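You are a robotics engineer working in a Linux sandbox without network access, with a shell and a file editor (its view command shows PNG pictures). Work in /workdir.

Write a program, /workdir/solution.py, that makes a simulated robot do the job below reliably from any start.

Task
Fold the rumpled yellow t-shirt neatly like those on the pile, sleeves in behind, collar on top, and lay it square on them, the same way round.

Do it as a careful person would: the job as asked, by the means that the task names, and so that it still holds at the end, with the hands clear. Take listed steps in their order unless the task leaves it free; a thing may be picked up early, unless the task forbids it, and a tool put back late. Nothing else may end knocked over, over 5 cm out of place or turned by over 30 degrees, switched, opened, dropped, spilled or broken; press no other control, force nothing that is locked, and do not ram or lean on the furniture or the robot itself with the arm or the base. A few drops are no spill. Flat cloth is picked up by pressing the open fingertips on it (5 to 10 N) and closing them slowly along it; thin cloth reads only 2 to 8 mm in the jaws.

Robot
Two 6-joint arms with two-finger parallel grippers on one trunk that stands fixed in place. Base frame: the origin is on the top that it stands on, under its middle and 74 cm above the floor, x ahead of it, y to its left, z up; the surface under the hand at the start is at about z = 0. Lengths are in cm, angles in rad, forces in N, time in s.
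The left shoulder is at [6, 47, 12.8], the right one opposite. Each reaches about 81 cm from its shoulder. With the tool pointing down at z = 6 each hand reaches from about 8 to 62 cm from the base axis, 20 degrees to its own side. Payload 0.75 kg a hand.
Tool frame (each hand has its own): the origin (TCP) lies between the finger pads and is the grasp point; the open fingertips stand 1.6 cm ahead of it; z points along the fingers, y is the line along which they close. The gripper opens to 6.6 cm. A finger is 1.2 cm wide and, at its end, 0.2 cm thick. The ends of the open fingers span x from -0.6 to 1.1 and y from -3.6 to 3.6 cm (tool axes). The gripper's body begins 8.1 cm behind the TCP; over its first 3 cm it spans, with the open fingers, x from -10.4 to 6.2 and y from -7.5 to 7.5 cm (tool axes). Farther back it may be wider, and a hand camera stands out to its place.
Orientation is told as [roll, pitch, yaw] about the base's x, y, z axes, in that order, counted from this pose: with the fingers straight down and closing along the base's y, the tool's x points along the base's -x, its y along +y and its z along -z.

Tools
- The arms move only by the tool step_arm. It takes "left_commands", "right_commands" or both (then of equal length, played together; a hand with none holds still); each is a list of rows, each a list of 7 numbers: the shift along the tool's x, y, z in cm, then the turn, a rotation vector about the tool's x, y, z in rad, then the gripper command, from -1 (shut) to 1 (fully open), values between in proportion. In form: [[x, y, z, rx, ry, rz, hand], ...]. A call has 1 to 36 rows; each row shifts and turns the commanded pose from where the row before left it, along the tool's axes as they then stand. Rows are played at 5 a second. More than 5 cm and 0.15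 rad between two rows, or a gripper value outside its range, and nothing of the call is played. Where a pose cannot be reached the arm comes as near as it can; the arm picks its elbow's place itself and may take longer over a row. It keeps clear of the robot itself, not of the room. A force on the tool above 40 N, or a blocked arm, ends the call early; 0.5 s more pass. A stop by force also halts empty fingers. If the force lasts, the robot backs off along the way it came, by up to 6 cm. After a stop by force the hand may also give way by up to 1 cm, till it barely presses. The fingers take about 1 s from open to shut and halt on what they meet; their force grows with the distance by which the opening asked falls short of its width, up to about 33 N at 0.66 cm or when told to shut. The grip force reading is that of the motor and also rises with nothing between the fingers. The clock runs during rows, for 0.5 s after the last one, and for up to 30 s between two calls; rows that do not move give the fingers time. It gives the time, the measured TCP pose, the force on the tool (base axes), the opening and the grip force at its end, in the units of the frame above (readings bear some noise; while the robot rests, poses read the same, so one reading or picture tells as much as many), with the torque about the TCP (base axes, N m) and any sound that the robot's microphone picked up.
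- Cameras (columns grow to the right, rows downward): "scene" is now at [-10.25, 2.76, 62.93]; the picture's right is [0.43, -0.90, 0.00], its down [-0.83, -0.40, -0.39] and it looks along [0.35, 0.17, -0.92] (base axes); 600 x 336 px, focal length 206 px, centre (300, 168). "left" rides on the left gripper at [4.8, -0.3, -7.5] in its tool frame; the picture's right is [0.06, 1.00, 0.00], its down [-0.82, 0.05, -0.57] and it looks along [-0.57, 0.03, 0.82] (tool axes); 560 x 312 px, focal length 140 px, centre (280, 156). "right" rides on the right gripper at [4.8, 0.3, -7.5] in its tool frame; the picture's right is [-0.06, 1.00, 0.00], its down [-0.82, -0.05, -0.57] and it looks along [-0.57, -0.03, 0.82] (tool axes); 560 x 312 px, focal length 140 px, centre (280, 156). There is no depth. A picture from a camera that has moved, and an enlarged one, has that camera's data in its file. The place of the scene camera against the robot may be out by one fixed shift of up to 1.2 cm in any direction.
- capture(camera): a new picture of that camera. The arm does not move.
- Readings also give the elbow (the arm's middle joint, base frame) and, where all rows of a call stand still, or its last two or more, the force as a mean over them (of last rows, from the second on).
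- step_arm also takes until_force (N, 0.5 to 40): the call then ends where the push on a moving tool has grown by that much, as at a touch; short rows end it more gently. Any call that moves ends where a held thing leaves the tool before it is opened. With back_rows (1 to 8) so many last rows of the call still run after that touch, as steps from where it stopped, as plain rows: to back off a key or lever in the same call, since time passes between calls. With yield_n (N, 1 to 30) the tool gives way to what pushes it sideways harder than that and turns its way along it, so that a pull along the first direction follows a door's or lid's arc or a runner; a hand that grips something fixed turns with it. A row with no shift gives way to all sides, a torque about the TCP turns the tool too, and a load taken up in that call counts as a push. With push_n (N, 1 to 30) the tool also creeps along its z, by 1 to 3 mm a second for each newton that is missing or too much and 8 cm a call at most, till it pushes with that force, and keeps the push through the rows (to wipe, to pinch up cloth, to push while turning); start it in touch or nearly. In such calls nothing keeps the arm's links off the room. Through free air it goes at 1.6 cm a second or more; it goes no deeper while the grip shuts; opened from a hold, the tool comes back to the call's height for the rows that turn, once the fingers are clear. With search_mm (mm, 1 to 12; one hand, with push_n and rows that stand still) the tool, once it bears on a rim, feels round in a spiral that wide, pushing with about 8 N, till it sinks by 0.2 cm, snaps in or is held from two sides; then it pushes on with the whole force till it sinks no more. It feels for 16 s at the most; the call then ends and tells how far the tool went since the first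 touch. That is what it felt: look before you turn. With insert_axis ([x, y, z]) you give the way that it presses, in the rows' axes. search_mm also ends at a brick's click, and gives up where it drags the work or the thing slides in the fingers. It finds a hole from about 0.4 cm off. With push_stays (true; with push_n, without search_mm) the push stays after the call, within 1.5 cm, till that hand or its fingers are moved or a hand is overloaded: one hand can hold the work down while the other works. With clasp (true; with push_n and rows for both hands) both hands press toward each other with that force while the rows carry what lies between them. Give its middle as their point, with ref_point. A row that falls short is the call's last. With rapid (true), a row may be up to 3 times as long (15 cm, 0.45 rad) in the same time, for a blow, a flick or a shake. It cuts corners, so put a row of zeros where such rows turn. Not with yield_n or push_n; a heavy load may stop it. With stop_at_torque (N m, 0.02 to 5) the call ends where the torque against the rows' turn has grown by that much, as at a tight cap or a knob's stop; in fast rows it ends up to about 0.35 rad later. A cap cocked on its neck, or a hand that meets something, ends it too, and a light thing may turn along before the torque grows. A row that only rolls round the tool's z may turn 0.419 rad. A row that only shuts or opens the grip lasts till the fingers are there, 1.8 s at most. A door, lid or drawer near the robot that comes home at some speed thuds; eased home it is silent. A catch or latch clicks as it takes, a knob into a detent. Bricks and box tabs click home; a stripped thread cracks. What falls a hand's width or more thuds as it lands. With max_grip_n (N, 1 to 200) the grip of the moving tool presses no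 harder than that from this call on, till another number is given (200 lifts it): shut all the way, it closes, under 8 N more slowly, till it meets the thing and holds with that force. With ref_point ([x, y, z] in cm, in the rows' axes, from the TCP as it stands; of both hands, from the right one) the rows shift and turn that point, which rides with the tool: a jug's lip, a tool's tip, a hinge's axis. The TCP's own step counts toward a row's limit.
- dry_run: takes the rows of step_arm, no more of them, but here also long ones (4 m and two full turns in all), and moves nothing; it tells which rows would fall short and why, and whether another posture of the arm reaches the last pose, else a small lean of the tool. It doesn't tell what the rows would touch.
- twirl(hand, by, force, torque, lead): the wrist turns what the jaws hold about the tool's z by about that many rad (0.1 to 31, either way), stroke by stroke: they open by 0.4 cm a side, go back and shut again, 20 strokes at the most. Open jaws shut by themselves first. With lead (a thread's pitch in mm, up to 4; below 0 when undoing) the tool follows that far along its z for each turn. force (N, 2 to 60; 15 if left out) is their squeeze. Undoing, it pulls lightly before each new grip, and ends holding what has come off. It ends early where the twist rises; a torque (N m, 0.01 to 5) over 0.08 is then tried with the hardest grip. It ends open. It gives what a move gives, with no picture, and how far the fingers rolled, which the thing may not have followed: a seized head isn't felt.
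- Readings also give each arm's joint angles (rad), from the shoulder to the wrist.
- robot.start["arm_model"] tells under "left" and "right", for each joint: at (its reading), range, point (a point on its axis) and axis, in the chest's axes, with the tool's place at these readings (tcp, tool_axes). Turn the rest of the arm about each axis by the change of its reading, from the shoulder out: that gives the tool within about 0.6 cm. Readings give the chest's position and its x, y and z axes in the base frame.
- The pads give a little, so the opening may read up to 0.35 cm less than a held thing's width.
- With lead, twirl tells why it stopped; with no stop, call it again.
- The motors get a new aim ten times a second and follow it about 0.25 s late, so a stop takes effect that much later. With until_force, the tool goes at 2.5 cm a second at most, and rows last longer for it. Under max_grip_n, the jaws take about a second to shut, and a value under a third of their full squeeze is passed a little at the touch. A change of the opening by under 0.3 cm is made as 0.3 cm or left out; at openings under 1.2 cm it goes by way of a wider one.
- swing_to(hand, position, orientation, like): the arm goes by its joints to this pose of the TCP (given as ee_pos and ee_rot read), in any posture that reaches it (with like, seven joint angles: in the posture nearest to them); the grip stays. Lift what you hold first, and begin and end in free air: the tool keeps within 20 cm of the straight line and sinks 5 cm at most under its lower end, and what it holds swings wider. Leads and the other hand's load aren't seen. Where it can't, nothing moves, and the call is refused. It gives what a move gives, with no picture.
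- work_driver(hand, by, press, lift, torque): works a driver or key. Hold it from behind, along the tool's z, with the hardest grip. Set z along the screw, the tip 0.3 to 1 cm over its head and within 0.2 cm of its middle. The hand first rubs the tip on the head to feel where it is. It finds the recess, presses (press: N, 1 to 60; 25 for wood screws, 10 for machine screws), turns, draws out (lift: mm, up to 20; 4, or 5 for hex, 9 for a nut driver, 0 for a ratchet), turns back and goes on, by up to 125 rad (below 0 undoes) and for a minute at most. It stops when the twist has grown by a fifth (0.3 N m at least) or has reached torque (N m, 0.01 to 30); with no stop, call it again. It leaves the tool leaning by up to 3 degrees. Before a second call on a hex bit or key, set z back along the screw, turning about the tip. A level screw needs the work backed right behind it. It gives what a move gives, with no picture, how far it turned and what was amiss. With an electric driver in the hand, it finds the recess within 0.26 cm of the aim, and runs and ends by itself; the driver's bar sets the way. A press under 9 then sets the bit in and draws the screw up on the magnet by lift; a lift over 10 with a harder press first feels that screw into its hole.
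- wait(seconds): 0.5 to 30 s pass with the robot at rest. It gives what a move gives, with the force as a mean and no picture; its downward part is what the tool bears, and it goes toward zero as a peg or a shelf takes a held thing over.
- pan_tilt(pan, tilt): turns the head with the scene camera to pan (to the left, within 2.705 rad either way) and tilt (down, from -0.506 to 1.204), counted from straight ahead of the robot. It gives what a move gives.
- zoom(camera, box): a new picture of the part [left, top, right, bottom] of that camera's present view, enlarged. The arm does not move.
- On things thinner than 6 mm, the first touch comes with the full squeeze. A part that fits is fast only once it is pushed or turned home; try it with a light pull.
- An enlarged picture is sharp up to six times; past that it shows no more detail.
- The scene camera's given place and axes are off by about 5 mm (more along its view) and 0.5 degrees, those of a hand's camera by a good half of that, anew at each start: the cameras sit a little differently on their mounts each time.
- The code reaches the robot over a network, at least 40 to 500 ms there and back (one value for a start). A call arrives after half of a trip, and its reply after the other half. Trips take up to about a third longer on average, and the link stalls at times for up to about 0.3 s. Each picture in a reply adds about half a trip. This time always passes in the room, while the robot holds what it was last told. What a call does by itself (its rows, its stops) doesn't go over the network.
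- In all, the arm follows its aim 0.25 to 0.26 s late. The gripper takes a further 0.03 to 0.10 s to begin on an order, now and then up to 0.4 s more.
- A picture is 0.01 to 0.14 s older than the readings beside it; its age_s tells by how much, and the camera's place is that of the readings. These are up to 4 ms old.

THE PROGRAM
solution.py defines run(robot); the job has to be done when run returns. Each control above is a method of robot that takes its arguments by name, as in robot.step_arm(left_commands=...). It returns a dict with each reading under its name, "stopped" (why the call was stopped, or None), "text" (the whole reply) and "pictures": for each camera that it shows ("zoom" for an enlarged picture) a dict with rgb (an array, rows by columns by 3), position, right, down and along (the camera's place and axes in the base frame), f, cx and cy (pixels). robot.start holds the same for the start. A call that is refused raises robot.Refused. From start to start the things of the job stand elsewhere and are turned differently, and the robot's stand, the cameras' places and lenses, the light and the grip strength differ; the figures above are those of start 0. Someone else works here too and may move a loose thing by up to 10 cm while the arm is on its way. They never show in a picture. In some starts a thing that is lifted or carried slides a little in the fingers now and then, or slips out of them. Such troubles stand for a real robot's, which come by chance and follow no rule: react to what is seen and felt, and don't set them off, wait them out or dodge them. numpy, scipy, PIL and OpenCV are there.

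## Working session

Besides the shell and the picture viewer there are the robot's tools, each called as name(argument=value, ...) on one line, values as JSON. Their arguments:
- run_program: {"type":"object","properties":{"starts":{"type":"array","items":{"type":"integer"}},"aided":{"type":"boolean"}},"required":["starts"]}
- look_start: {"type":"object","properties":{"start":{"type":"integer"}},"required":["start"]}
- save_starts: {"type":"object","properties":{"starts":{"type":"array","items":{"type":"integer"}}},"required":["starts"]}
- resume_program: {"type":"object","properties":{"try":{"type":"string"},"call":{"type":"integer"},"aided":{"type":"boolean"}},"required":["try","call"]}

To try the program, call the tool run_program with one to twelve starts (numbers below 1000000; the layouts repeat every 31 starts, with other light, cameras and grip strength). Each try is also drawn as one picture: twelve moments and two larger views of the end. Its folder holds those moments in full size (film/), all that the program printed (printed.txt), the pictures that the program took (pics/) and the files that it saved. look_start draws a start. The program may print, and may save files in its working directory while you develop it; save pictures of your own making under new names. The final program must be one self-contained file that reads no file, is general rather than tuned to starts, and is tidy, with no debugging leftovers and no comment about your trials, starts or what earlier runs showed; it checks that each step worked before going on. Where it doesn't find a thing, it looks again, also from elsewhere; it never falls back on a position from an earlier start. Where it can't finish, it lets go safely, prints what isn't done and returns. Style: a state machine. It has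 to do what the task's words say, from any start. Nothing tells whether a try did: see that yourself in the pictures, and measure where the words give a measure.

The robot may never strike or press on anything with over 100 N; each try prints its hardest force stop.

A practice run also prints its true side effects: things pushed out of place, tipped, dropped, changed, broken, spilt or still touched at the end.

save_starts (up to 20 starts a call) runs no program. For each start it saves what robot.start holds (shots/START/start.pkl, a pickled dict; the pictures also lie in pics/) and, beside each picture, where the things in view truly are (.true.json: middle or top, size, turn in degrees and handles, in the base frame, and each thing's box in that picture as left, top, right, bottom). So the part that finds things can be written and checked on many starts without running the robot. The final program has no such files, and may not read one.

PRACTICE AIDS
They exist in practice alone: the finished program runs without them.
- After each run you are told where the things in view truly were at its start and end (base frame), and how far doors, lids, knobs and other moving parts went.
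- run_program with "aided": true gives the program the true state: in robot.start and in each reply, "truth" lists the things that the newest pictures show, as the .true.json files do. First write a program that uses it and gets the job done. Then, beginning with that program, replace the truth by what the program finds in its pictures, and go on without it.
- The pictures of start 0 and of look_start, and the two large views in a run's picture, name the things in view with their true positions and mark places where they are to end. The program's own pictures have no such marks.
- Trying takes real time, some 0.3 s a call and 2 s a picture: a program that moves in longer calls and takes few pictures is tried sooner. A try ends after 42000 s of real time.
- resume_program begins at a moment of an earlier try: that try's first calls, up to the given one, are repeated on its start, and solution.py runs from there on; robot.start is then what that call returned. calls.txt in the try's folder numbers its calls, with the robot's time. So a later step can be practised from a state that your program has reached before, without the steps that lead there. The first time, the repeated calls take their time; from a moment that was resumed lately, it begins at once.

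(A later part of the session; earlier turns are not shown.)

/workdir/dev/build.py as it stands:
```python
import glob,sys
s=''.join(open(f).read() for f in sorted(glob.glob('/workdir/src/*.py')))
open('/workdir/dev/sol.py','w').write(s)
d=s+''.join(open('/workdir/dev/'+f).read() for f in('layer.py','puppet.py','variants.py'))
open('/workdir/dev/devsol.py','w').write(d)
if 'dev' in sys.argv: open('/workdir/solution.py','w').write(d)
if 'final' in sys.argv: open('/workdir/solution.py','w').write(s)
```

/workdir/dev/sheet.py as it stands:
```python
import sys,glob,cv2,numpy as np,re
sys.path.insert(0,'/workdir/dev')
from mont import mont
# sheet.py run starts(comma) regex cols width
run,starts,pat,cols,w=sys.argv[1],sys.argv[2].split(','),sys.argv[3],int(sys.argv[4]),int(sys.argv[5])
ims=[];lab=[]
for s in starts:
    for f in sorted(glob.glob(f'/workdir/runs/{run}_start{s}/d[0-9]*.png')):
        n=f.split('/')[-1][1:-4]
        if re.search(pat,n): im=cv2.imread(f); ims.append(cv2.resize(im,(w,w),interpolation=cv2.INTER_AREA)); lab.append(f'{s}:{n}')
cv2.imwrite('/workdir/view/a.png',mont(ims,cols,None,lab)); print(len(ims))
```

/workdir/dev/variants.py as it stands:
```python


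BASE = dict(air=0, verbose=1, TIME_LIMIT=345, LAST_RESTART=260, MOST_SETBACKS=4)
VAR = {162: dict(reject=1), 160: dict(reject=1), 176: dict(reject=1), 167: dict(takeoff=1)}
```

View /workdir/view/a.png

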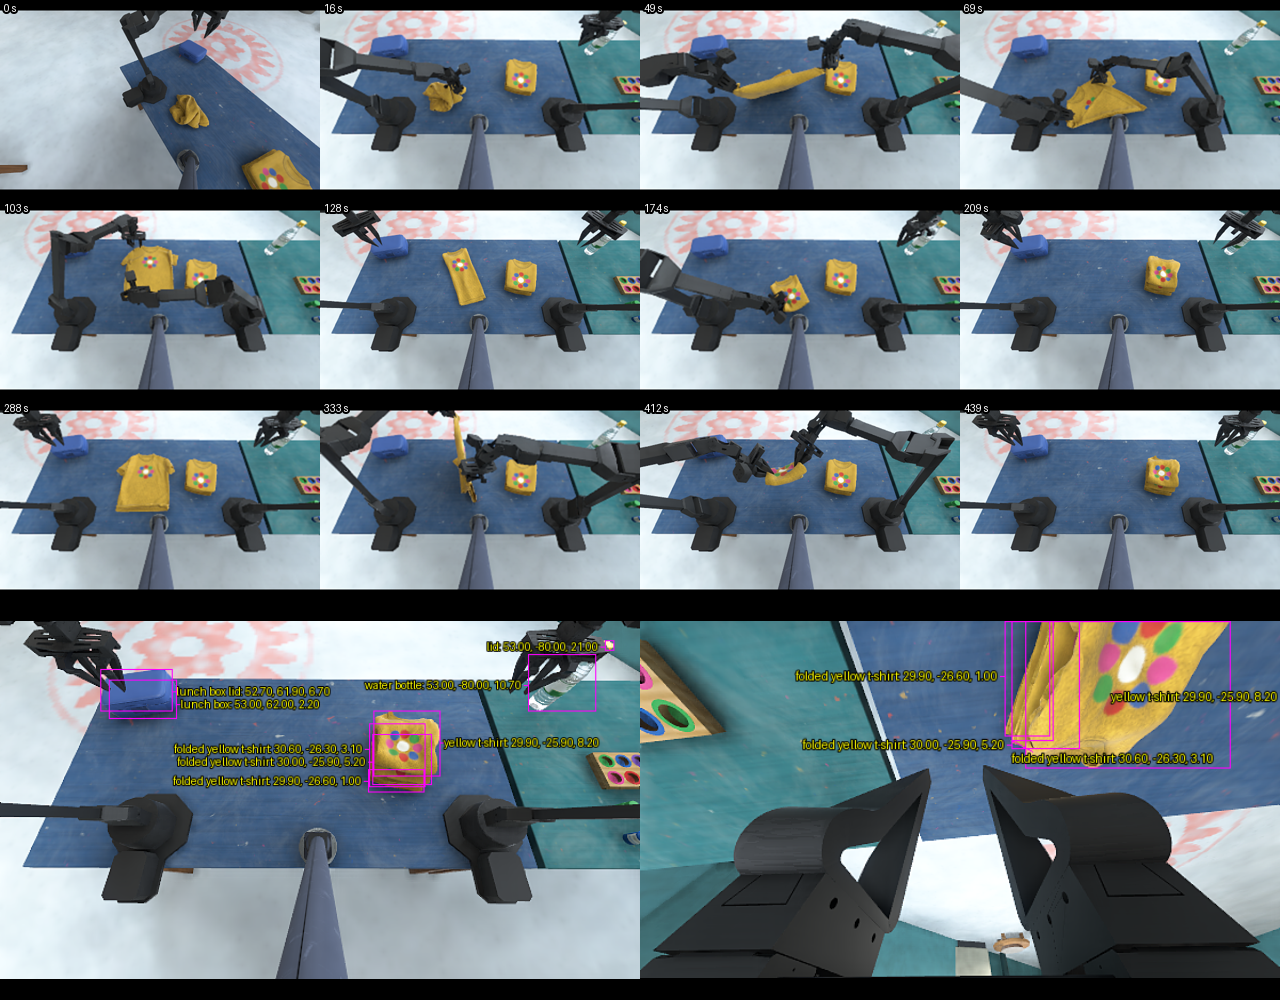

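```bash
cd /workdir; python dev/sheet.py 033 167,171,168,156,176 '_end|look_lay_on' 7 225; grep -n "def neckline_above" -A16 src/e_room.py
```

```text
14
207:    def neckline_above(self, mark):
208-        """How well a neckline shows in its place above the frame of the print."""
209-        necks = mark.world(lattice(np.linspace(-3, 3, 25), np.linspace(10.5, 16.5, 25)))
210-        return max(self.silhouette.grid.pick(self.seams, laid(NECKLINE * scale, necks, direction([mark.angle + twist]))).mean(1).max()
211-                   for twist in np.linspace(-0.3, 0.3, 7) for scale in lattice((0.9, 1, 1.07), np.linspace(0.72, 1.12, 5)))
212-
213-    def neck(self, angle):
214-        """The frame at the neck of a folded shirt that points about this way, or None."""
215-        if self.print_middle is None:
216-            return None
217-        frame = Frame(self.print_middle, angle)
218-        outline = frame.local(self.silhouette.outline)
219-        frame = frame.moved((0, outline[farthest(outline, 1, 1, 0)[0], 1] + 0.3))
220-        collar = self.collar_above_print(8)
221-        if collar is not None and np.linalg.norm(collar.origin - frame.origin) < 3.5:
222-            return frame.moved(frame.local(collar.origin) * (0.6, 1))
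223-        return frame
```

View /workdir/view/a.png

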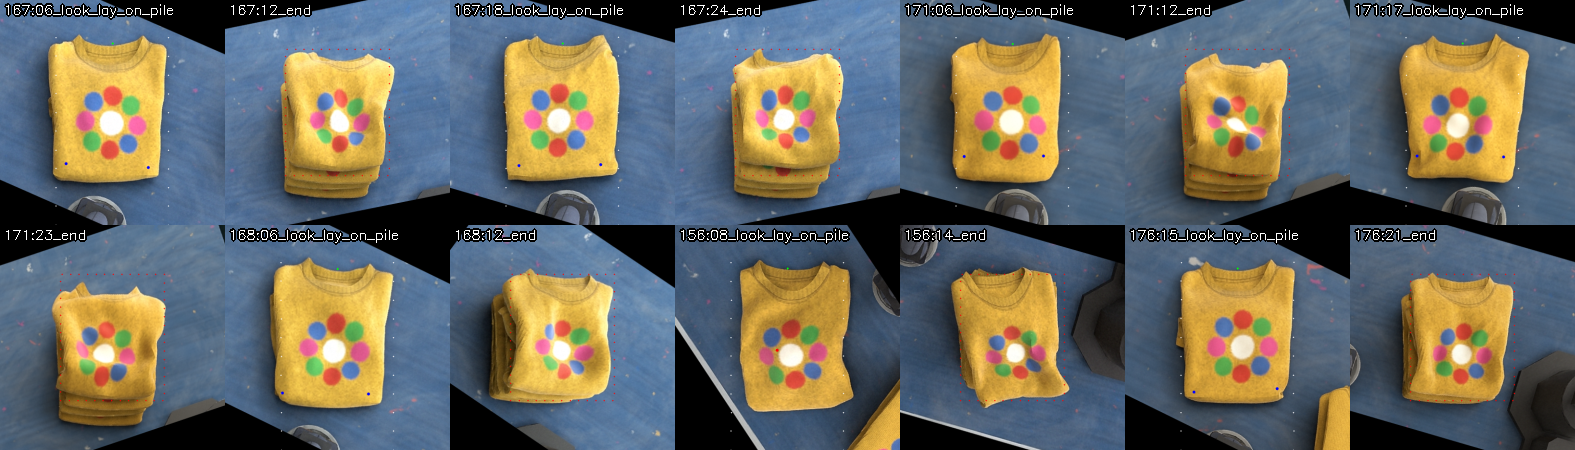

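```bash
cd /workdir; python dev/build.py; cat dev/allfake.sh; sed -n 1,60p dev/fake.py | cut -c1-220; timeout 200 python dev/fake.py 18 "dict(TIME_LIMIT=600,LAST_RESTART=500,verbose=2)" 2>&1 | cut -c1-200 | tail -40
```

```text
#!/bin/bash
# usage: allfake.sh starts
cd /workdir; echo $1 | tr ',' '\n' | xargs -P2 -I{} sh -c 'python dev/fake.py {} "dict(TIME_LIMIT=600,LAST_RESTART=500,verbose=2,MOST_SETBACKS=1,reject=1)" > /tmp/fake_{}.txt 2>&1'
python - $1 <<'PY'
import sys,re
for s in sys.argv[1].split(','):
    o=s.rjust(2)+' '; st=''
    for l in open(f'/tmp/fake_{s}.txt'):
        m=re.match(r'\[\d+\] \S+ ([A-Z_]+)$',l.strip())
        if m: st=m[1]; o+='' if st in('CALIBRATE','CHECK_PILE') else '|'+{'FOLD_SIDES':'fan','SHAKE_OUT':'sh','LAY_BY_SHOULDERS':'ls','LAY_BY_HEM':'lh','FOLD_FIRST_SIDE':'f1','FOLD_SECOND_SIDE':'f2','FOLD_IN_HALF':'half','SHIFT_PACKET':'shift','LAY_ON_PILE':'pile'}.get(st,st)+' '
        m=re.match(r'\s+plan \[(.*?)\] (\S+) (?:droop \S+ )?(\[.*?\]) \{',l)
        if m: o+='%.0f+%.0f '%(min(map(float,m[1].split(','))),float(m[2]))+(re.sub(r'\.0|[ \[\]\']','',m[3])+' ' if st in('FOLD_SIDES','FOLD_FIRST_SIDE','LAY_BY_SHOULDERS') else '')
        if 'no plan' in l: o+='NOPLAN'+l.split('plan')[1].strip()[:60]+' '
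        if 'Error' in l: o+=l.strip()[:80]
    print(o[:420])
PY
# kinematic stand-in robot for smoke tests: replays given pictures
import sys,pickle,numpy as np,cv2,json,glob; sys.path.insert(0,'/workdir/dev')
from sol import *
def scene(s):
    f=glob.glob(f'/workdir/runs/006_start{s}/D.pkl')
    if f: return pickle.load(open(f[0],'rb'))['scene']
    f=sorted(glob.glob(sorted(glob.glob(f'/workdir/runs/01[2-9]_start{s}'))[-1]+'/pics/*_scene.png')); f=[x for x in f if int(x.split('/')[-1][:3])>=9][0]
    d=json.load(open(f[:-4]+'.json')); d['rgb']=cv2.imread(f)[...,::-1].copy(); return d
class Fake:
    class Refused(Exception): pass
    def __init__(S,s):
        S.start=pickle.load(open((glob.glob(f'/workdir/shots/{s}/start.pkl')+['/workdir/shots/25/start.pkl'])[0],'rb')); S.P=scene(s); S.R={k:v for k,v in S.start.items() if k not in('pictures','text')}; S.t=0
    def out(S,**k): return {**S.R,'time':S.t,'stopped':None,'text':'time',**k}
    def pan_tilt(S,pan,tilt): return S.out()
    def wait(S,seconds): return S.out()
    def swing_to(S,hand,position,orientation,like=None): S.R[hand+'_ee_pos']=position; S.R[hand+'_ee_rot']=orientation; return S.out()
    def capture(S,camera): return S.out(pictures={camera:dict(S.P)})
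    def zoom(S,camera,box):
        p=dict(S.P); k=min(600/(box[2]-box[0]),336/(box[3]-box[1])); c=np.array([box[0]+box[2],box[1]+box[3]])/2; t=np.array([300,168])-k*c
        p['rgb']=cv2.warpAffine(p['rgb'],np.array([[k,0,t[0]],[0,k,t[1]]]),(600,336)); p['f']*=k; p['cx']=p['cx']*k+t[0]; p['cy']=p['cy']*k+t[1]
        return S.out(pictures={'zoom':p})
    def step_arm(S,**k):
        for s in SIDES:
            rows=k.get(s+'_commands')
            if not rows: continue
            assert len(rows)<=36
            p=np.array(S.R[s+'_ee_pos'],float); R=Rotation.from_euler('xyz',S.R[s+'_ee_rot']).as_matrix()@TOOL_DOWN
            for r in rows:
                assert np.linalg.norm(r[:3])<=5 and np.linalg.norm(r[3:6])<=.15 and -1<=r[6]<=1,r
                p=p+R@r[:3]; R=R@turn(r[3:6]); sp=arm_posture(s,p+R@FINGERTIP,R)[0]; assert sp<59.8,(s,p,sp)
            S.R[s+'_ee_pos']=p.tolist(); S.R[s+'_ee_rot']=Rotation.from_matrix(R@TOOL_DOWN).as_euler('xyz').tolist(); S.R[s+'_grip_width']=max(.3,(rows[-1][6]+1)*3.3); n=len(rows)
        S.t+=n*.2+.7; return S.out()
if __name__=='__main__':
    import devsol as D,os,time
    for s in sys.argv[1].split(','):
        os.makedirs(f'/workdir/runs/fake_start{s}',exist_ok=True); os.chdir(f'/workdir/runs/fake_start{s}'); os.system('rm -f d*.png')
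        V={**D.BASE,'verbose':0,**eval(sys.argv[2] if len(sys.argv)>2 else '{}')}; p=D.Puppet(Fake(int(s)),False,V); j=D.Dev(p,V,p); print('=====',s); j.run()
     side 1: no len 34.6 side(r 0.05 s 0.45) hem(r 3.75 s -1.18) print 5.6 wr 0 shoulder -7.1
     side -1: no len 31.2 side(r 0.85 s -0.00) hem(r 0.07 s 0.82) print 0.1 wr 0 shoulder -1.9
[54] 79s/6 look area 1011 print 63 collar 0.13 up hems [19.1, 28.5]
  79 s  lay_by_shoulders
[54] 79s/6 LAY_BY_SHOULDERS
   plan [51.4, 80.1] 5.5 [([24.0, -11.0], -105)] {'l': [(-73, 35), (-99, 36), (-99, 48)], 'r': [(45, 5), (9, 96), (9, 12)]} 0.5s
     press l r=67 tilt=35 z2.9 F-1>z-0.6 F-1>z-1.6 F-1>z-2.6 F-1>z-3.6 F-1>z-4.6 F-1 e[-0.   0.4] W1.20>z-1.8 F-1 e[-0.   0.4] W1.20 13s
     press r r=44 tilt=5 z2.9 F-0>z-0.2 F-0>z-1.1 F-0>z-2.0 F-0>z-3.0 F-0>z-3.9 F-0 e[-0.2 -0.3] W1.20>z-1.1 F-0 e[-0.2 -0.3] W1.20 13s
     side 1: 0.26 len 43.4 side(r 0.04 s 0.01) hem(r 0.03 s -0.00) print -0.1 wr 0 shoulder -2.0
     side -1: no len 43.4 side(r 0.00 s 0.00 unseen) hem(r 0.04 s 0.01) print -0.0 wr 0 shoulder -2.0
[74] 113s/8 look area 1139 print 62 collar 0.14 up hems [15.7, 20.4]
 113 s  fold_sides
[74] 113s/8 FOLD_SIDES
   plan [98.2, 16.8] 0.2 [1, ([16.0, -13.0], -105), 'left'] {'r': [(75, 5), (82, 12), (82, 0), (75, 0)], 'l': [(-105, 0), (-98, 12), (-98, 12), (-105, 12)]} 0.6s
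     press r r=22 tilt=5 z2.9 F-0>z0.1 F-0>z-0.2 F-0>z-0.4 F-0>z-0.7 F-0>z-1.0 F-0 e[-0.1 -0.4] W1.20>z1.8 F-0 e[-0.1 -0.4] W1.20 11s
     press l r=40 tilt=0 z2.9 F-1>z-0.1 F-1>z-1.0 F-1>z-1.8 F-1>z-2.6 F-1>z-3.5 F-1 e[-0.2  0.4] W1.20>z-0.7 F-1 e[-0.2  0.4] W1.20 11s
     laid [86] 134s/9 r err[-0.  0. -0.] w1.20 | l err[-0.  0. -0.] w1.20
     laid [89] 139s/9 r err[ 0. -0.  0.] w1.20 | l err[-0. -0.  0.] w1.20
[94] 146s/10 look area 715 print 60 | len 43.2 top 0.6 hem(r 0.01 s 0.01) side-1(9.1..7.3 r 0.04 b 0.1) side1(9.1..7.3 r 0.04 b 0.1) print [ -0.  -14.7] wr 0
 146 s  fold_in_half
[94] 146s/10 FOLD_IN_HALF
   plan [0.0] 4.1 [] {'l': [(175, 15), (-175, 48), (-175, 12)], 'r': [(-15, 15), (-15, 12), (-15, 24)]} 0.4s
     press l r=57 tilt=15 z3.1 F-1>z-0.2 F-1>z-1.2 F-1>z-2.2 F-1>z-3.2 F-1>z-4.2 F-1 e[-0.   0.4] W1.20>z-1.4 F-1 e[-0.   0.4] W1.20 13s
     press r r=38 tilt=15 z3.1 F-0>z0.1 F-0>z-0.6 F-0>z-1.3 F-0>z-2.0 F-0>z-2.7 F-0 e[-0.2 -0.4] W1.20>z0.1 F-0 e[-0.2 -0.4] W1.20 13s
     laid [106] 167s/10 l err[-0. -0.  0.] w1.20 | r err[-0. -0.  0.] w1.20
   packet State.LAY_ON_PILE stay 4.5 {'left': (21.6, array([ 3. , -1.2])), 'right': (24.5, array([-3. ,  2.4]))}
[111] 174s/11 look area 392 print 58 | len 21.4 top 0.7 hem(r 0.03 s -0.00) side-1(9.1..9.2 r 0.03 b 0.1) side1(9.1..9.1 r 0.03 b 0.1) print [ -0.  -14.5] wr 0
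 174 s  lay_on_pile
[111] 174s/11 LAY_ON_PILE
   plan [0.0, 8.0, 12.0, 24.0] 43.9 droop 0.65 [16.655161656260994] {'l': ['sw0/0', '32/-15/-0', '32/-45/-12', '32/15/-12'], 'r': ['sw0/0', '32/-30/-6', '77/-45/-6', '32/15/-6']} 4.4s
     press l r=43 tilt=32 z4.9 F-1>z3.4 F-1>z1.1 F-1>z0.2 F-1>z-0.7 F-1>z-1.6 F-1>z-2.5 F-1>z-3.4 F-1>z-4.3 F-1>z-5.3 F-1>z-6.2 F-1>z-3.5 F-1 e[-0.3  0.5] W1.20 19s
     press r r=54 tilt=32 z4.9 F-0>z3.4 F-0>z0.9 F-0>z-0.1 F-0>z-1.1 F-0>z-2.1 F-0>z-3.1 F-0>z-4.1 F-0>z-5.1 F-0>z-6.1 F-0>z-7.1 F-0>z-4.1 F-0 e[ 0.1 -0.4] W1.20 21s
   find_pile err 0.19 shift 0.0
     costs [0. 0. 0. 9.]
     costs [ 7. 11.]
     laid [152] 237s/15 l err[-0.  0. -0.] w1.20 | r err[-0.  0. -0.] w1.20
 240 s  check_pile
[154] 240s/15 CHECK_PILE
[155] 244s/15 DONE
The shirt lies folded on the pile.
```

```bash
cd /workdir; sed -i 's/,reject=1//' dev/allfake.sh; time bash dev/allfake.sh 0,1,2,3,4,5,7,8,9,10,11,12,13,14,15,16,17,18,19,21,23,24,25,26,27,28,29,30 | sed 's/|sh [^|]*//; s/|ls [^|]*//' | cut -c1-150; grep -h "droop" /tmp/fake_{12,13,16,17,3,23,10,1,14,9}.txt | cut -c1-170
```

```text
 0 |fan 16+12 -1,(33,20,15),right |half 0+5 |shift 2+3 |pile 0+11 |DONE 
 1 |fan 13+0 1,(16,-15,-112),left |half 0+5 |pile 0+16 |DONE 
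 2 |fan 4+3 1,(35,15,7),right |half 0+2 |pile 0+10 |DONE 
 3 IndexError: list index out of range
 4 IndexError: list index out of range
 5 |fan 3+2 1,(33,15,22),right |half 0+2 |pile 0+10 |DONE 
 7 IndexError: list index out of range
 8 IndexError: list index out of range
 9 IndexError: list index out of range
10 |fan 48+1 1,(20,-19,-120),left |half 0+5 |shift 10+2 |shift 4+2 |pile 0+11 |DONE 
11 IndexError: list index out of range
12 IndexError: list index out of range
13 |fan 2+2 -1,(33,12,22),right |half 0+2 |pile 0+19 |DONE 
14 IndexError: list index out of range
15 IndexError: list index out of range
16 IndexError: list index out of range
17 IndexError: list index out of range
18 |fan 17+0 1,(16,-13,-105),left |half 0+4 |pile 0+44 |DONE 
19 |fan 2+1 1,(33,-2,-53),left |half 0+2 |pile 0+16 |DONE 
21 IndexError: list index out of range
23 |fan 122+16 -1,(15,-17,172),right |half 0+7 |pile 0+11 |DONE 
24 IndexError: list index out of range
25 |fan 2+2 1,(33,13,22),right |half 0+2 |pile 0+10 |DONE 
26 IndexError: list index out of range
27 IndexError: list index out of range
28 |fan 5+2 1,(33,17,15),right |half 0+2 |pile 0+12 |DONE 
29 IndexError: list index out of range
30 |fan 4+2 1,(33,17,22),right |half 0+4 |pile 0+17 |DONE 
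   plan [0.0, 8.0, 12.0, 24.0] 19.2 droop 0.65 [16.71022367169295] {'l': ['sw0/0', '41/-30/-6', '59/-30/-6', '68/-15/-12'], 'r': ['sw-12/0', '41/-30/-6', '41/-15/-0', '32
   plan [0.0, 8.0, 12.0, 24.0] 10.8 droop 0.65 [16.745248076878582] {'l': ['sw12/0', '41/-30/-6', '41/-30/-6', '32/-0/-6'], 'r': ['sw0/0', '32/-30/-6', '41/-30/-6', '32/-
   plan [9.8, 10.5] 1.5 droop 0.00 ['right'] {'r': [(60, 32), (60, 32)]} 0.3s
   plan [4.4, 27.8] 1.5 droop 0.00 ['left'] {'l': [(-120, 32), (-120, 32)]} 0.1s
   plan [0.0, 8.0, 12.0, 24.0] 11.4 droop 0.65 [16.586486275611776] {'l': ['sw0/0', '50/-15/-0', '50/-30/-6', '32/0/-6'], 'r': ['sw0/0', '41/-30/-6', '41/-30/0', '41/0/-6
   plan [0.0, 8.0, 12.0, 24.0] 16.2 droop 0.65 [16.636185162344837] {'l': ['sw12/0', '41/-15/-0', '32/-30/-12', '32/-15/-12'], 'r': ['sw0/0', '32/-30/-6', '50/-30/0', '41
real	1m58.718s
user	3m41.663s
sys	0m5.456s
```

```bash
cd /workdir; for f in runs/033_start*/log.txt runs/032_start*/log.txt; do s=$(echo $f | sed 's/runs.\(...\)_start\([0-9]*\).*/\1:\2/'); awk -v s=$s '/ [A-Z_]+$/{st=$NF} /look area/{l=$0} /press/{ if (st=="LAY_ON_PILE"||st=="SHIFT_PACKET") {n=split($0,a," "); match(l,/side-1.*print/); printf "%s %s %s %s %s | %s\n", s, substr(st,1,5), $2, $3, a[n-1], substr(l,RSTART,RLENGTH-6)} }' $f; done | sed 's/ r [0-9.]* b/ b/g' | awk '{k=$1" "$2" "$7$8$9$10$11$12; if (k==p) printf "   %s %s %s", $3,$4,$5; else printf "\n%s", $0; p=k}' | cut -c1-150
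```

```text
033:155 SHIFT l r=30 W0.84 | side-1(9.2..8.4 b 0.4) side1(8.8..8.0 b 0.4)
033:155 LAY_O l r=26 W0.68 | side-1(8.6..8.0 b 0.1) side1(9.0..8.4 b 0.5)   r r=62 W0.68
033:156 SHIFT l r=49 W1.16 | side-1(8.5..8.1 b 0.4) side1(8.8..8.3 b 0.6)
033:156 SHIFT r r=48 W0.82 | side-1(8.9..8.3 b 0.5) side1(8.6..8.0 b 1.0)
033:156 LAY_O l r=44 W0.69 | side-1(7.3..7.1 b 0.4) side1(9.8..9.6 b 0.9)   r r=52 W0.59
033:160 SHIFT l r=39 W0.80 | side-1(10.7..9.6 b 0.3) side1(9.4..8.3 b 0.1)
033:160 LAY_O l r=38 W0.76 | side-1(9.8..9.1 b 0.9) side1(9.3..8.6 b 0.1)   r r=49 W0.76
033:167 LAY_O l r=40 W0.79 | side-1(10.2..9.3 b 0.3) side1(8.3..7.4 b 0.2)   r r=49 W0.58
033:167 LAY_O l r=39 W0.89 | side-1(9.3..8.8 b 0.3) side1(9.0..8.4 b 0.2)   r r=49 W0.77
033:168 LAY_O l r=41 W0.78 | side-1(10.8..9.9 b 0.2) side1(8.1..7.1 b 0.2)   r r=48 W0.69
033:171 LAY_O l r=39 W0.59 | side-1(9.7..9.3 b 0.4) side1(7.6..7.2 b 0.2)   r r=50 W0.79
033:171 LAY_O l r=38 W0.69 | side-1(10.0..8.2 b 0.3) side1(10.1..8.3 b 0.2)   r r=49 W0.73
033:172 LAY_O l r=35 W0.78 | side-1(9.6..10.3 b 0.5) side1(9.3..10.0 b 0.2)   r r=58 W0.78
033:175 LAY_O l r=40 W0.48 | side-1(8.3..7.7 b 0.1) side1(8.9..8.3 b 0.2)
033:175 LAY_O l r=41 W0.74 | side-1(8.2..7.6 b 0.4) side1(8.7..8.1 b 0.2)   r r=50 W0.85
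033:176 LAY_O l r=40 W0.86 | side-1(9.1..8.4 b 1.1) side1(8.8..8.1 b 0.1)   r r=49 W0.70
033:177 LAY_O l r=39 W0.84 | side-1(10.3..9.5 b 0.2) side1(8.2..7.4 b 0.2)   r r=49 W0.42
033:177 LAY_O l r=40 W0.70 | side-1(10.1..8.7 b 0.8) side1(8.4..7.1 b 0.3)   r r=50 W0.53
032:125 SHIFT l r=47 W0.87 | side-1(9.0..9.4 b 0.1) side1(9.5..9.9 b 0.6)
032:125 SHIFT r r=49 W0.69 | side-1(9.2..9.3 b 0.1) side1(9.4..9.6 b 0.8)
032:125 LAY_O l r=44 W0.76 | side-1(8.6..8.8 b 0.2) side1(9.9..10.2 b 1.0)   r r=53 W0.39
032:125 LAY_O l r=44 W0.87 | side-1(9.1..8.4 b 0.4) side1(9.7..8.9 b 1.4)   r r=54 W0.62
032:127 LAY_O l r=46 W0.53 | side-1(12.0..10.8 b 0.1) side1(9.6..8.4 b 0.2)
032:127 LAY_O l r=47 W0.84 | side-1(11.9..10.0 b 0.2) side1(10.1..8.2 b 0.3)   r r=53 W0.87
032:134 SHIFT r r=46 W0.87 | side-1(11.2..10.7 b 0.4) side1(9.1..8.6 b 0.3)
032:134 SHIFT r r=43 W0.75 | side-1(7.7..7.5 b 0.3) side1(12.2..12.0 b 0.2)
032:134 LAY_O l r=55 W0.75 | side-1(6.7..6.5 b 0.3) side1(13.2..13.0 b 0.2)   r r=47 W2.43
032:137 LAY_O l r=41 W0.37 | side-1(10.8..9.9 b 0.5) side1(8.8..7.9 b 0.2)
032:137 LAY_O l r=41 W0.71 | side-1(10.7..9.6 b 0.9) side1(9.0..7.8 b 0.3)   r r=48 W0.78
032:139 LAY_O l r=36 W0.63 | side-1(10.2..9.0 b 0.1) side1(10.3..9.2 b 0.1)   r r=49 W0.57
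032:140 LAY_O l r=40 W0.75 | side-1(10.0..8.7 b 0.3) side1(9.2..7.9 b 0.1)   r r=47 W0.75
032:154 LAY_O l r=31 W0.70 | side-1(10.9..10.1 b 0.2) side1(9.1..8.3 b 0.2)   r r=56 W0.79
```

```bash
cd /workdir; cat > dev/variants.py <<'EOF'


BASE = dict(air=0, verbose=1, TIME_LIMIT=285, LAST_RESTART=150, MOST_SETBACKS=4)
VAR = {}
EOF
python dev/build.py dev; cp -r src old/src034; python -c "
import ast;ast.parse(open('/workdir/solution.py').read())"; tail -8 solution.py | cut -c1-150; grep -n "^BASE" solution.py
```

```text
            O[:, 0] = np.clip(O[:, 0], -9.2, 9.2); O[:, 1] = np.maximum(O[:, 1], -21.5); G = G.moved((0, -HALF_FOLD_TRAVEL)); S.shape = [G.world(O)]; 
        elif st is State.SHIFT_PACKET:
            (s, w), = job.plan.legs[0].items(); d = (w[-1][0] - job.plan.starts[s][0])[:2]; S.shape = [S.shape[0] + d]; S.mark = S.mark + d
        elif st in (State.LAY_ON_PILE,): S.shape = []; S.mark = None


BASE = dict(air=0, verbose=1, TIME_LIMIT=285, LAST_RESTART=150, MOST_SETBACKS=4)
VAR = {}
2476:BASE = dict(air=0, verbose=1, TIME_LIMIT=285, LAST_RESTART=150, MOST_SETBACKS=4)
```

run_program(starts=[322,326,327,330,313,333,328,316,314,332,337,319], aided=true)

```text
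start 322: the program ran to its end; ended at 269 s after 148 calls; force stops 0; side effects: none; picture: runs/034_start322/film.png
truly, at the start (base frame, cm): yellow t-shirt middle [17.2, 20.6, 2.6], its own corners (two of the hem, then the upper outer ends) [[18.6, 19.3, 0.1], [17.7, 26.0, 0.1], [17.1, 30.1, 0.5], [20.4, 11.3, 0.1]], the middle of its top edge [21.7, 31.2, 0.1], 24% lying open; folded yellow t-shirt middle [30.0, -26.0, 5.2], turned -102.0 degrees; folded yellow t-shirt middle [30.6, -26.3, 3.1], turned -101.0 degrees; lunch box lid middle [52.7, 61.9, 6.7], turned to -0.0 degrees (shut 0.0, open 105.0); folded yellow t-shirt middle [29.9, -26.6, 1.0], turned -104.0 degrees; lunch box middle [53.0, 62.0, 2.2], turned -78.0 degrees
truly, at the end (base frame, cm): yellow t-shirt middle [28.9, -25.5, 7.7], its own corners (two of the hem, then the upper outer ends) [[36.4, -21.7, 6.7], [36.7, -31.0, 7.0], [35.8, -22.2, 8.9], [34.9, -27.7, 7.7]], the middle of its top edge [39.6, -29.4, 6.4], 28% lying open; folded yellow t-shirt middle [30.0, -25.9, 5.2], turned -102.0 degrees; folded yellow t-shirt middle [30.6, -26.3, 3.1], turned -101.0 degrees; lunch box lid middle [52.7, 61.9, 6.7], turned to -0.0 degrees (shut 0.0, open 105.0); folded yellow t-shirt middle [29.9, -26.6, 1.0], turned -104.0 degrees; lunch box middle [53.0, 62.0, 2.2], turned -78.0 degrees; water bottle middle [53.0, -80.0, 10.7], turned -78.0 degrees
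truly, parts that move: lunch box lid turns from 0 (shut) to 105 (open) degrees: -0 at the start, -0 to -0 on the way, -0 at the end

start 326: the program ran to its end; ended at 310 s after 161 calls; force stops 0; side effects: none; picture: runs/034_start326/film.png
truly, at the start (base frame, cm): yellow t-shirt middle [16.3, 6.2, 2.6], its own corners (two of the hem, then the upper outer ends) [[17.9, 5.2, 0.1], [15.6, 11.5, 0.1], [14.1, 15.4, 0.5], [21.5, -2.2, 0.1]], the middle of its top edge [18.3, 17.5, 0.1], 24% lying open; folded yellow t-shirt middle [29.3, -32.1, 5.2], turned -109.0 degrees; folded yellow t-shirt middle [29.8, -32.0, 3.1], turned -108.0 degrees; folded yellow t-shirt middle [29.1, -32.2, 1.0], turned -111.0 degrees; lunch box lid middle [52.7, 56.9, 6.7], turned to -0.0 degrees (shut 0.0, open 105.0); lunch box middle [53.0, 57.0, 2.2], turned -78.0 degrees; water bottle middle [53.0, -85.0, 10.7], turned -78.0 degrees
truly, at the end (base frame, cm): yellow t-shirt middle [35.1, 5.1, 0.5], its own corners (two of the hem, then the upper outer ends) [[52.1, -16.8, 0.2], [59.7, 12.6, 0.9], [30.7, 22.8, 0.1], [23.0, -8.7, 0.1]], the middle of its top edge [16.6, 11.0, 0.2], 90% lying open; folded yellow t-shirt middle [29.3, -32.1, 5.2], turned -109.0 degrees; folded yellow t-shirt middle [29.8, -32.0, 3.1], turned -108.0 degrees; lunch box lid middle [52.7, 56.9, 6.7], turned to -0.0 degrees (shut 0.0, open 105.0); folded yellow t-shirt middle [29.1, -32.2, 1.0], turned -111.0 degrees; lunch box middle [53.0, 57.0, 2.2], turned -78.0 degrees; lid middle [53.0, -85.0, 21.0], turned -78.0 degrees
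truly, parts that move: lunch box lid turns from 0 (shut) to 105 (open) degrees: -0 at the start, -0 to -0 on the way, -0 at the end

start 327: the program ran to its end; ended at 308 s after 157 calls; force stops 0; side effects: none; picture: runs/034_start327/film.png
truly, at the start (base frame, cm): yellow t-shirt middle [21.6, 4.9, 2.6], its own corners (two of the hem, then the upper outer ends) [[23.4, 4.5, 0.1], [19.2, 9.7, 0.1], [16.5, 13.0, 0.5], [29.1, -1.4, 0.1]], the middle of its top edge [19.9, 16.3, 0.1], 24% lying open; folded yellow t-shirt middle [28.7, -29.3, 5.2], turned -120.0 degrees; folded yellow t-shirt middle [29.2, -28.7, 3.1], turned -118.0 degrees; folded yellow t-shirt middle [28.4, -29.0, 1.0], turned -121.0 degrees; lunch box lid middle [52.7, 51.9, 6.7], turned to -0.0 degrees (shut 0.0, open 105.0); lunch box middle [53.0, 52.0, 2.2], turned -78.0 degrees
truly, at the end (base frame, cm): yellow t-shirt middle [28.3, -27.7, 8.3], its own corners (two of the hem, then the upper outer ends) [[23.8, -32.7, 6.7], [33.5, -33.2, 7.3], [38.1, -27.8, 6.3], [32.9, -26.0, 6.7]], the middle of its top edge [38.1, -32.3, 6.4], 23% lying open; folded yellow t-shirt middle [28.7, -29.3, 5.2], turned -120.0 degrees; lunch box lid middle [52.7, 51.9, 6.7], turned to -0.0 degrees (shut 0.0, open 105.0); folded yellow t-shirt middle [29.2, -28.7, 3.1], turned -118.0 degrees; folded yellow t-shirt middle [28.4, -29.0, 1.0], turned -121.0 degrees; lunch box middle [53.0, 52.0, 2.2], turned -78.0 degrees
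truly, parts that move: lunch box lid turns from 0 (shut) to 105 (open) degrees: -0 at the start, -0 to -0 on the way, -0 at the end

start 330: the program ran to its end; ended at 268 s after 166 calls; force stops 0; side effects: none; picture: runs/034_start330/film.png
truly, at the start (base frame, cm): yellow t-shirt middle [18.8, 11.4, 2.6], its own corners (two of the hem, then the upper outer ends) [[20.5, 10.5, 0.1], [17.9, 16.7, 0.1], [16.2, 20.5, 0.5], [24.4, 3.3, 0.1]], the middle of its top edge [20.3, 22.8, 0.1], 24% lying open; folded yellow t-shirt middle [26.3, -25.1, 5.2], turned -115.0 degrees; folded yellow t-shirt middle [26.8, -24.6, 3.1], turned -114.0 degrees; folded yellow t-shirt middle [26.0, -24.8, 1.0], turned -117.0 degrees; lunch box lid middle [52.7, 51.9, 6.7], turned to -0.0 degrees (shut 0.0, open 105.0); lunch box middle [53.0, 52.0, 2.2], turned -78.0 degrees
truly, at the end (base frame, cm): yellow t-shirt middle [24.2, -23.0, 8.0], its own corners (two of the hem, then the upper outer ends) [[29.5, -25.8, 7.1], [29.4, -30.1, 7.1], [29.9, -18.4, 8.2], [29.6, -31.0, 7.4]], the middle of its top edge [34.9, -25.9, 6.6], 23% lying open; lunch box lid middle [52.7, 51.9, 6.7], turned to -0.0 degrees (shut 0.0, open 105.0); folded yellow t-shirt middle [26.3, -25.1, 5.2], turned -115.0 degrees; lunch box middle [53.0, 52.0, 2.2], turned -78.0 degrees; folded yellow t-shirt middle [26.8, -24.6, 3.1], turned -114.0 degrees; folded yellow t-shirt middle [26.0, -24.8, 1.0], turned -117.0 degrees
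truly, parts that move: lunch box lid turns from 0 (shut) to 105 (open) degrees: -0 at the start, -0 to -0 on the way, -0 at the end

start 313: the program ran to its end; ended at 329 s after 175 calls; force stops 0; side effects: none; picture: runs/034_start313/film.png
truly, at the start (base frame, cm): yellow t-shirt middle [20.1, -18.6, 2.6], its own corners (two of the hem, then the upper outer ends) [[18.2, -18.2, 0.1], [22.4, -23.4, 0.1], [25.1, -26.7, 0.5], [12.5, -12.3, 0.1]], the middle of its top edge [21.7, -30.0, 0.1], 24% lying open; folded yellow t-shirt middle [13.4, 23.1, 5.2], turned 90.0 degrees; folded yellow t-shirt middle [12.6, 22.6, 3.1], turned 91.0 degrees; folded yellow t-shirt middle [13.4, 23.4, 1.0], turned 88.0 degrees; blue paint bottle middle [32.0, 83.5, 2.4], turned 30.0 degrees
truly, at the end (base frame, cm): yellow t-shirt middle [27.4, -17.5, 0.2], its own corners (two of the hem, then the upper outer ends) [[41.6, -16.2, -10.9], [38.7, 1.7, 0.6], [6.6, -9.4, 0.8], [36.4, -29.2, 0.1]], the middle of its top edge [16.1, -24.2, 0.2], 66% lying open; folded yellow t-shirt middle [13.4, 23.1, 5.2], turned 90.0 degrees; folded yellow t-shirt middle [12.6, 22.6, 3.1], turned 91.0 degrees; folded yellow t-shirt middle [13.4, 23.4, 1.0], turned 88.0 degrees; blue paint bottle middle [32.0, 83.5, 2.4], turned 30.0 degrees; green paint bottle middle [23.5, 83.5, 2.4], turned 110.0 degrees

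start 333: the program ran to its end; ended at 335 s after 163 calls; force stops 0; side effects: none; picture: runs/034_start333/film.png
truly, at the start (base frame, cm): yellow t-shirt middle [20.3, -19.2, 2.6], its own corners (two of the hem, then the upper outer ends) [[18.4, -19.3, 0.1], [23.8, -23.2, 0.1], [27.3, -25.6, 0.5], [11.3, -15.2, 0.1]], the middle of its top edge [25.0, -29.7, 0.1], 24% lying open; blue paint bottle middle [32.0, 83.5, 2.4], turned 30.0 degrees
truly, at the end (base frame, cm): yellow t-shirt middle [32.2, -22.6, 0.5], its own corners (two of the hem, then the upper outer ends) [[41.5, -1.6, -4.8], [22.0, -13.4, 0.9], [31.2, -43.1, 0.1], [22.0, -7.4, 0.1]], the middle of its top edge [24.1, -33.6, 0.9], 44% lying open; blue paint bottle middle [32.0, 83.5, 2.4], turned 30.0 degrees; green paint bottle middle [23.5, 83.5, 2.4], turned 110.0 degrees; folded yellow t-shirt middle [23.4, 7.8, 5.2], turned 89.0 degrees
truly, parts that move: lunch box lid turns from 0 (shut) to 105 (open) degrees: -0 at the start, -0 to -0 on the way, -0 at the end

start 328: the program ran to its end; ended at 305 s after 186 calls; force stops 0; side effects: none; picture: runs/034_start328/film.png
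truly, at the start (base frame, cm): yellow t-shirt middle [13.4, -14.2, 2.6], its own corners (two of the hem, then the upper outer ends) [[11.5, -14.2, 0.1], [16.8, -18.3, 0.1], [20.2, -20.8, 0.5], [4.5, -9.9, 0.1]], the middle of its top edge [17.8, -24.8, 0.1], 24% lying open
truly, at the end (base frame, cm): yellow t-shirt middle [20.8, -2.7, 3.9], its own corners (two of the hem, then the upper outer ends) [[20.9, -7.4, 0.1], [17.6, -1.2, 3.7], [20.5, -7.1, 2.6], [21.1, -3.2, 0.1]], the middle of its top edge [19.2, -8.5, 0.5], 16% lying open; folded yellow t-shirt middle [3.2, 23.3, 5.2], turned 71.0 degrees; folded yellow t-shirt middle [2.7, 23.1, 3.1], turned 72.0 degrees; folded yellow t-shirt middle [3.5, 23.3, 1.0], turned 70.0 degrees
truly, parts that move: lunch box lid turns from 0 (shut) to 105 (open) degrees: -0 at the start, -0 to -0 on the way, -0 at the end

start 316: the program ran to its end; ended at 319 s after 179 calls; force stops 0; side effects: none; picture: runs/034_start316/film.png
truly, at the start (base frame, cm): yellow t-shirt middle [22.7, 17.5, 2.6], its own corners (two of the hem, then the upper outer ends) [[24.5, 17.2, 0.1], [19.9, 22.1, 0.1], [17.0, 25.1, 0.5], [30.7, 11.8, 0.1]], the middle of its top edge [20.0, 28.7, 0.1], 24% lying open; folded yellow t-shirt middle [23.8, -20.0, 5.2], turned -117.0 degrees; folded yellow t-shirt middle [24.3, -19.4, 3.1], turned -116.0 degrees; water bottle middle [53.0, -80.0, 10.7], turned -78.0 degrees; folded yellow t-shirt middle [23.5, -19.7, 1.0], turned -119.0 degrees; lunch box lid middle [52.7, 61.9, 6.7], turned to -0.0 degrees (shut 0.0, open 105.0); lunch box middle [53.0, 62.0, 2.2], turned -78.0 degrees
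truly, at the end (base frame, cm): yellow t-shirt middle [37.5, 15.0, 1.1], its own corners (two of the hem, then the upper outer ends) [[14.2, 17.6, 0.2], [18.3, 13.7, 0.4], [49.2, 23.4, 0.1], [48.1, 11.2, 1.0]], the middle of its top edge [54.6, 16.7, 0.9], 44% lying open; lunch box lid middle [52.7, 61.9, 6.7], turned to -0.0 degrees (shut 0.0, open 105.0); lunch box middle [53.0, 62.0, 2.2], turned -78.0 degrees; folded yellow t-shirt middle [23.8, -20.0, 5.2], turned -117.0 degrees; folded yellow t-shirt middle [24.3, -19.4, 3.1], turned -116.0 degrees; folded yellow t-shirt middle [23.5, -19.7, 1.0], turned -119.0 degrees; water bottle middle [53.0, -80.0, 10.7], turned -78.0 degrees
truly, parts that move: lunch box lid turns from 0 (shut) to 105 (open) degrees: -0 at the start, -0 to -0 on the way, -0 at the end

start 314: the program ran to its end; ended at 253 s after 159 calls; force stops 0; side effects: none; picture: runs/034_start314/film.png
truly, at the start (base frame, cm): yellow t-shirt middle [19.5, 13.5, 2.6], its own corners (two of the hem, then the upper outer ends) [[21.3, 12.9, 0.1], [17.7, 18.5, 0.1], [15.3, 22.1, 0.5], [26.4, 6.4, 0.1]], the middle of its top edge [19.0, 25.0, 0.1], 24% lying open; folded yellow t-shirt middle [23.5, -18.7, 5.2], turned -112.0 degrees; lunch box lid middle [52.7, 56.9, 6.7], turned to -0.0 degrees (shut 0.0, open 105.0); folded yellow t-shirt middle [24.0, -18.4, 3.1], turned -111.0 degrees; folded yellow t-shirt middle [23.3, -18.6, 1.0], turned -113.0 degrees; lunch box middle [53.0, 57.0, 2.2], turned -78.0 degrees; water bottle middle [53.0, -85.0, 10.7], turned -78.0 degrees
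truly, at the end (base frame, cm): yellow t-shirt middle [21.7, -17.4, 8.1], its own corners (two of the hem, then the upper outer ends) [[29.0, -16.9, 6.5], [24.7, -20.0, 6.4], [31.6, -13.8, 8.3], [21.7, -23.9, 8.1]], the middle of its top edge [33.0, -21.2, 6.4], 24% lying open; lunch box lid middle [52.7, 56.9, 6.7], turned to -0.0 degrees (shut 0.0, open 105.0); lunch box middle [53.0, 57.0, 2.2], turned -78.0 degrees; folded yellow t-shirt middle [23.5, -18.7, 5.2], turned -112.0 degrees; folded yellow t-shirt middle [24.0, -18.4, 3.1], turned -111.0 degrees; folded yellow t-shirt middle [23.3, -18.6, 1.0], turned -113.0 degrees; lid middle [53.0, -85.0, 21.0], turned -78.0 degrees
truly, parts that move: lunch box lid turns from 0 (shut) to 105 (open) degrees: -0 at the start, -0 to -0 on the way, -0 at the end

start 332: the program ran to its end; ended at 270 s after 168 calls; force stops 0; side effects: none; picture: runs/034_start332/film.png
truly, at the start (base frame, cm): yellow t-shirt middle [15.9, 11.1, 2.6], its own corners (two of the hem, then the upper outer ends) [[17.4, 9.9, 0.1], [15.7, 16.4, 0.1], [14.5, 20.5, 0.5], [20.3, 2.2, 0.1]], the middle of its top edge [18.9, 22.1, 0.1], 24% lying open; folded yellow t-shirt middle [18.1, -24.2, 5.2], turned -108.0 degrees; folded yellow t-shirt middle [18.6, -24.2, 3.1], turned -107.0 degrees; folded yellow t-shirt middle [17.9, -24.4, 1.0], turned -109.0 degrees; water bottle middle [48.0, -85.0, 10.7], turned -78.0 degrees; lunch box lid middle [47.7, 56.9, 6.7], turned to -0.0 degrees (shut 0.0, open 105.0)
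truly, at the end (base frame, cm): yellow t-shirt middle [16.8, -22.3, 7.5], its own corners (two of the hem, then the upper outer ends) [[26.0, -22.4, 6.6], [23.2, -31.4, 8.0], [19.7, -19.8, 7.1], [21.4, -31.2, 8.3]], the middle of its top edge [27.5, -26.1, 7.0], 27% lying open; lunch box lid middle [47.7, 56.9, 6.7], turned to -0.0 degrees (shut 0.0, open 105.0); lunch box middle [48.0, 57.0, 2.2], turned -78.0 degrees; folded yellow t-shirt middle [18.1, -24.2, 5.2], turned -108.0 degrees; folded yellow t-shirt middle [18.6, -24.2, 3.1], turned -107.0 degrees; folded yellow t-shirt middle [17.9, -24.4, 1.0], turned -109.0 degrees; lid middle [48.0, -85.0, 21.0], turned -78.0 degrees; water bottle middle [48.0, -85.0, 10.7], turned -78.0 degrees
truly, parts that move: lunch box lid turns from 0 (shut) to 105 (open) degrees: -0 at the start, -0 to -0 on the way, -0 at the end

start 337: the program ran to its end; ended at 223 s after 136 calls; force stops 0; side effects: none; picture: runs/034_start337/film.png
truly, at the start (base frame, cm): yellow t-shirt middle [16.4, 12.3, 2.6], its own corners (two of the hem, then the upper outer ends) [[18.3, 11.9, 0.1], [14.1, 17.1, 0.1], [11.5, 20.4, 0.5], [24.0, 5.9, 0.1]], the middle of its top edge [14.8, 23.7, 0.1], 24% lying open; folded yellow t-shirt middle [17.5, -22.7, 5.2], turned -97.0 degrees; folded yellow t-shirt middle [18.1, -22.8, 3.1], turned -96.0 degrees; folded yellow t-shirt middle [17.4, -23.5, 1.0], turned -99.0 degrees; lunch box lid middle [52.7, 51.9, 6.7], turned to -0.0 degrees (shut 0.0, open 105.0); lunch box middle [53.0, 52.0, 2.2], turned -78.0 degrees
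truly, at the end (base frame, cm): yellow t-shirt middle [16.2, -22.0, 7.6], its own corners (two of the hem, then the upper outer ends) [[24.6, -19.7, 7.2], [22.8, -29.7, 6.4], [21.5, -21.3, 7.6], [22.0, -23.2, 8.1]], the middle of its top edge [27.5, -22.9, 6.4], 30% lying open; lunch box lid middle [52.7, 51.9, 6.7], turned to -0.0 degrees (shut 0.0, open 105.0); lunch box middle [53.0, 52.0, 2.2], turned -78.0 degrees; folded yellow t-shirt middle [17.5, -22.7, 5.2], turned -97.0 degrees; folded yellow t-shirt middle [18.1, -22.8, 3.1], turned -96.0 degrees; folded yellow t-shirt middle [17.4, -23.5, 1.0], turned -99.0 degrees
truly, parts that move: lunch box lid turns from 0 (shut) to 105 (open) degrees: -0 at the start, -0 to -0 on the way, -0 at the end

start 319: the program ran to its end; ended at 264 s after 142 calls; force stops 0; side effects: none; picture: runs/034_start319/film.png
truly, at the start (base frame, cm): yellow t-shirt middle [12.2, 20.8, 2.6], its own corners (two of the hem, then the upper outer ends) [[13.9, 20.0, 0.1], [11.0, 26.0, 0.1], [9.2, 29.8, 0.5], [18.1, 12.9, 0.1]], the middle of its top edge [13.2, 32.3, 0.1], 24% lying open; folded yellow t-shirt middle [26.7, -23.2, 5.2], turned -73.0 degrees; folded yellow t-shirt middle [27.1, -22.5, 3.1], turned -72.0 degrees; folded yellow t-shirt middle [26.8, -23.0, 1.0], turned -75.0 degrees; lunch box lid middle [52.7, 61.9, 6.7], turned to -0.0 degrees (shut 0.0, open 105.0); lunch box middle [53.0, 62.0, 2.2], turned -78.0 degrees; water bottle middle [53.0, -80.0, 10.7], turned -78.0 degrees
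truly, at the end (base frame, cm): yellow t-shirt middle [25.1, -23.3, 7.7], its own corners (two of the hem, then the upper outer ends) [[30.5, -18.2, 7.0], [32.8, -22.6, 6.6], [29.9, -16.4, 7.3], [32.7, -26.8, 8.5]], the middle of its top edge [35.8, -19.7, 6.4], 27% lying open; lunch box lid middle [52.7, 61.9, 6.7], turned to -0.0 degrees (shut 0.0, open 105.0); folded yellow t-shirt middle [26.6, -23.1, 5.2], turned -75.0 degrees; folded yellow t-shirt middle [27.1, -22.4, 3.1], turned -72.0 degrees; folded yellow t-shirt middle [26.8, -23.0, 1.0], turned -75.0 degrees; lunch box middle [53.0, 62.0, 2.2], turned -78.0 degrees; water bottle middle [53.0, -80.0, 10.7], turned -78.0 degrees
truly, parts that move: lunch box lid turns from 0 (shut) to 105 (open) degrees: -0 at the start, -0 to -0 on the way, -0 at the end
```

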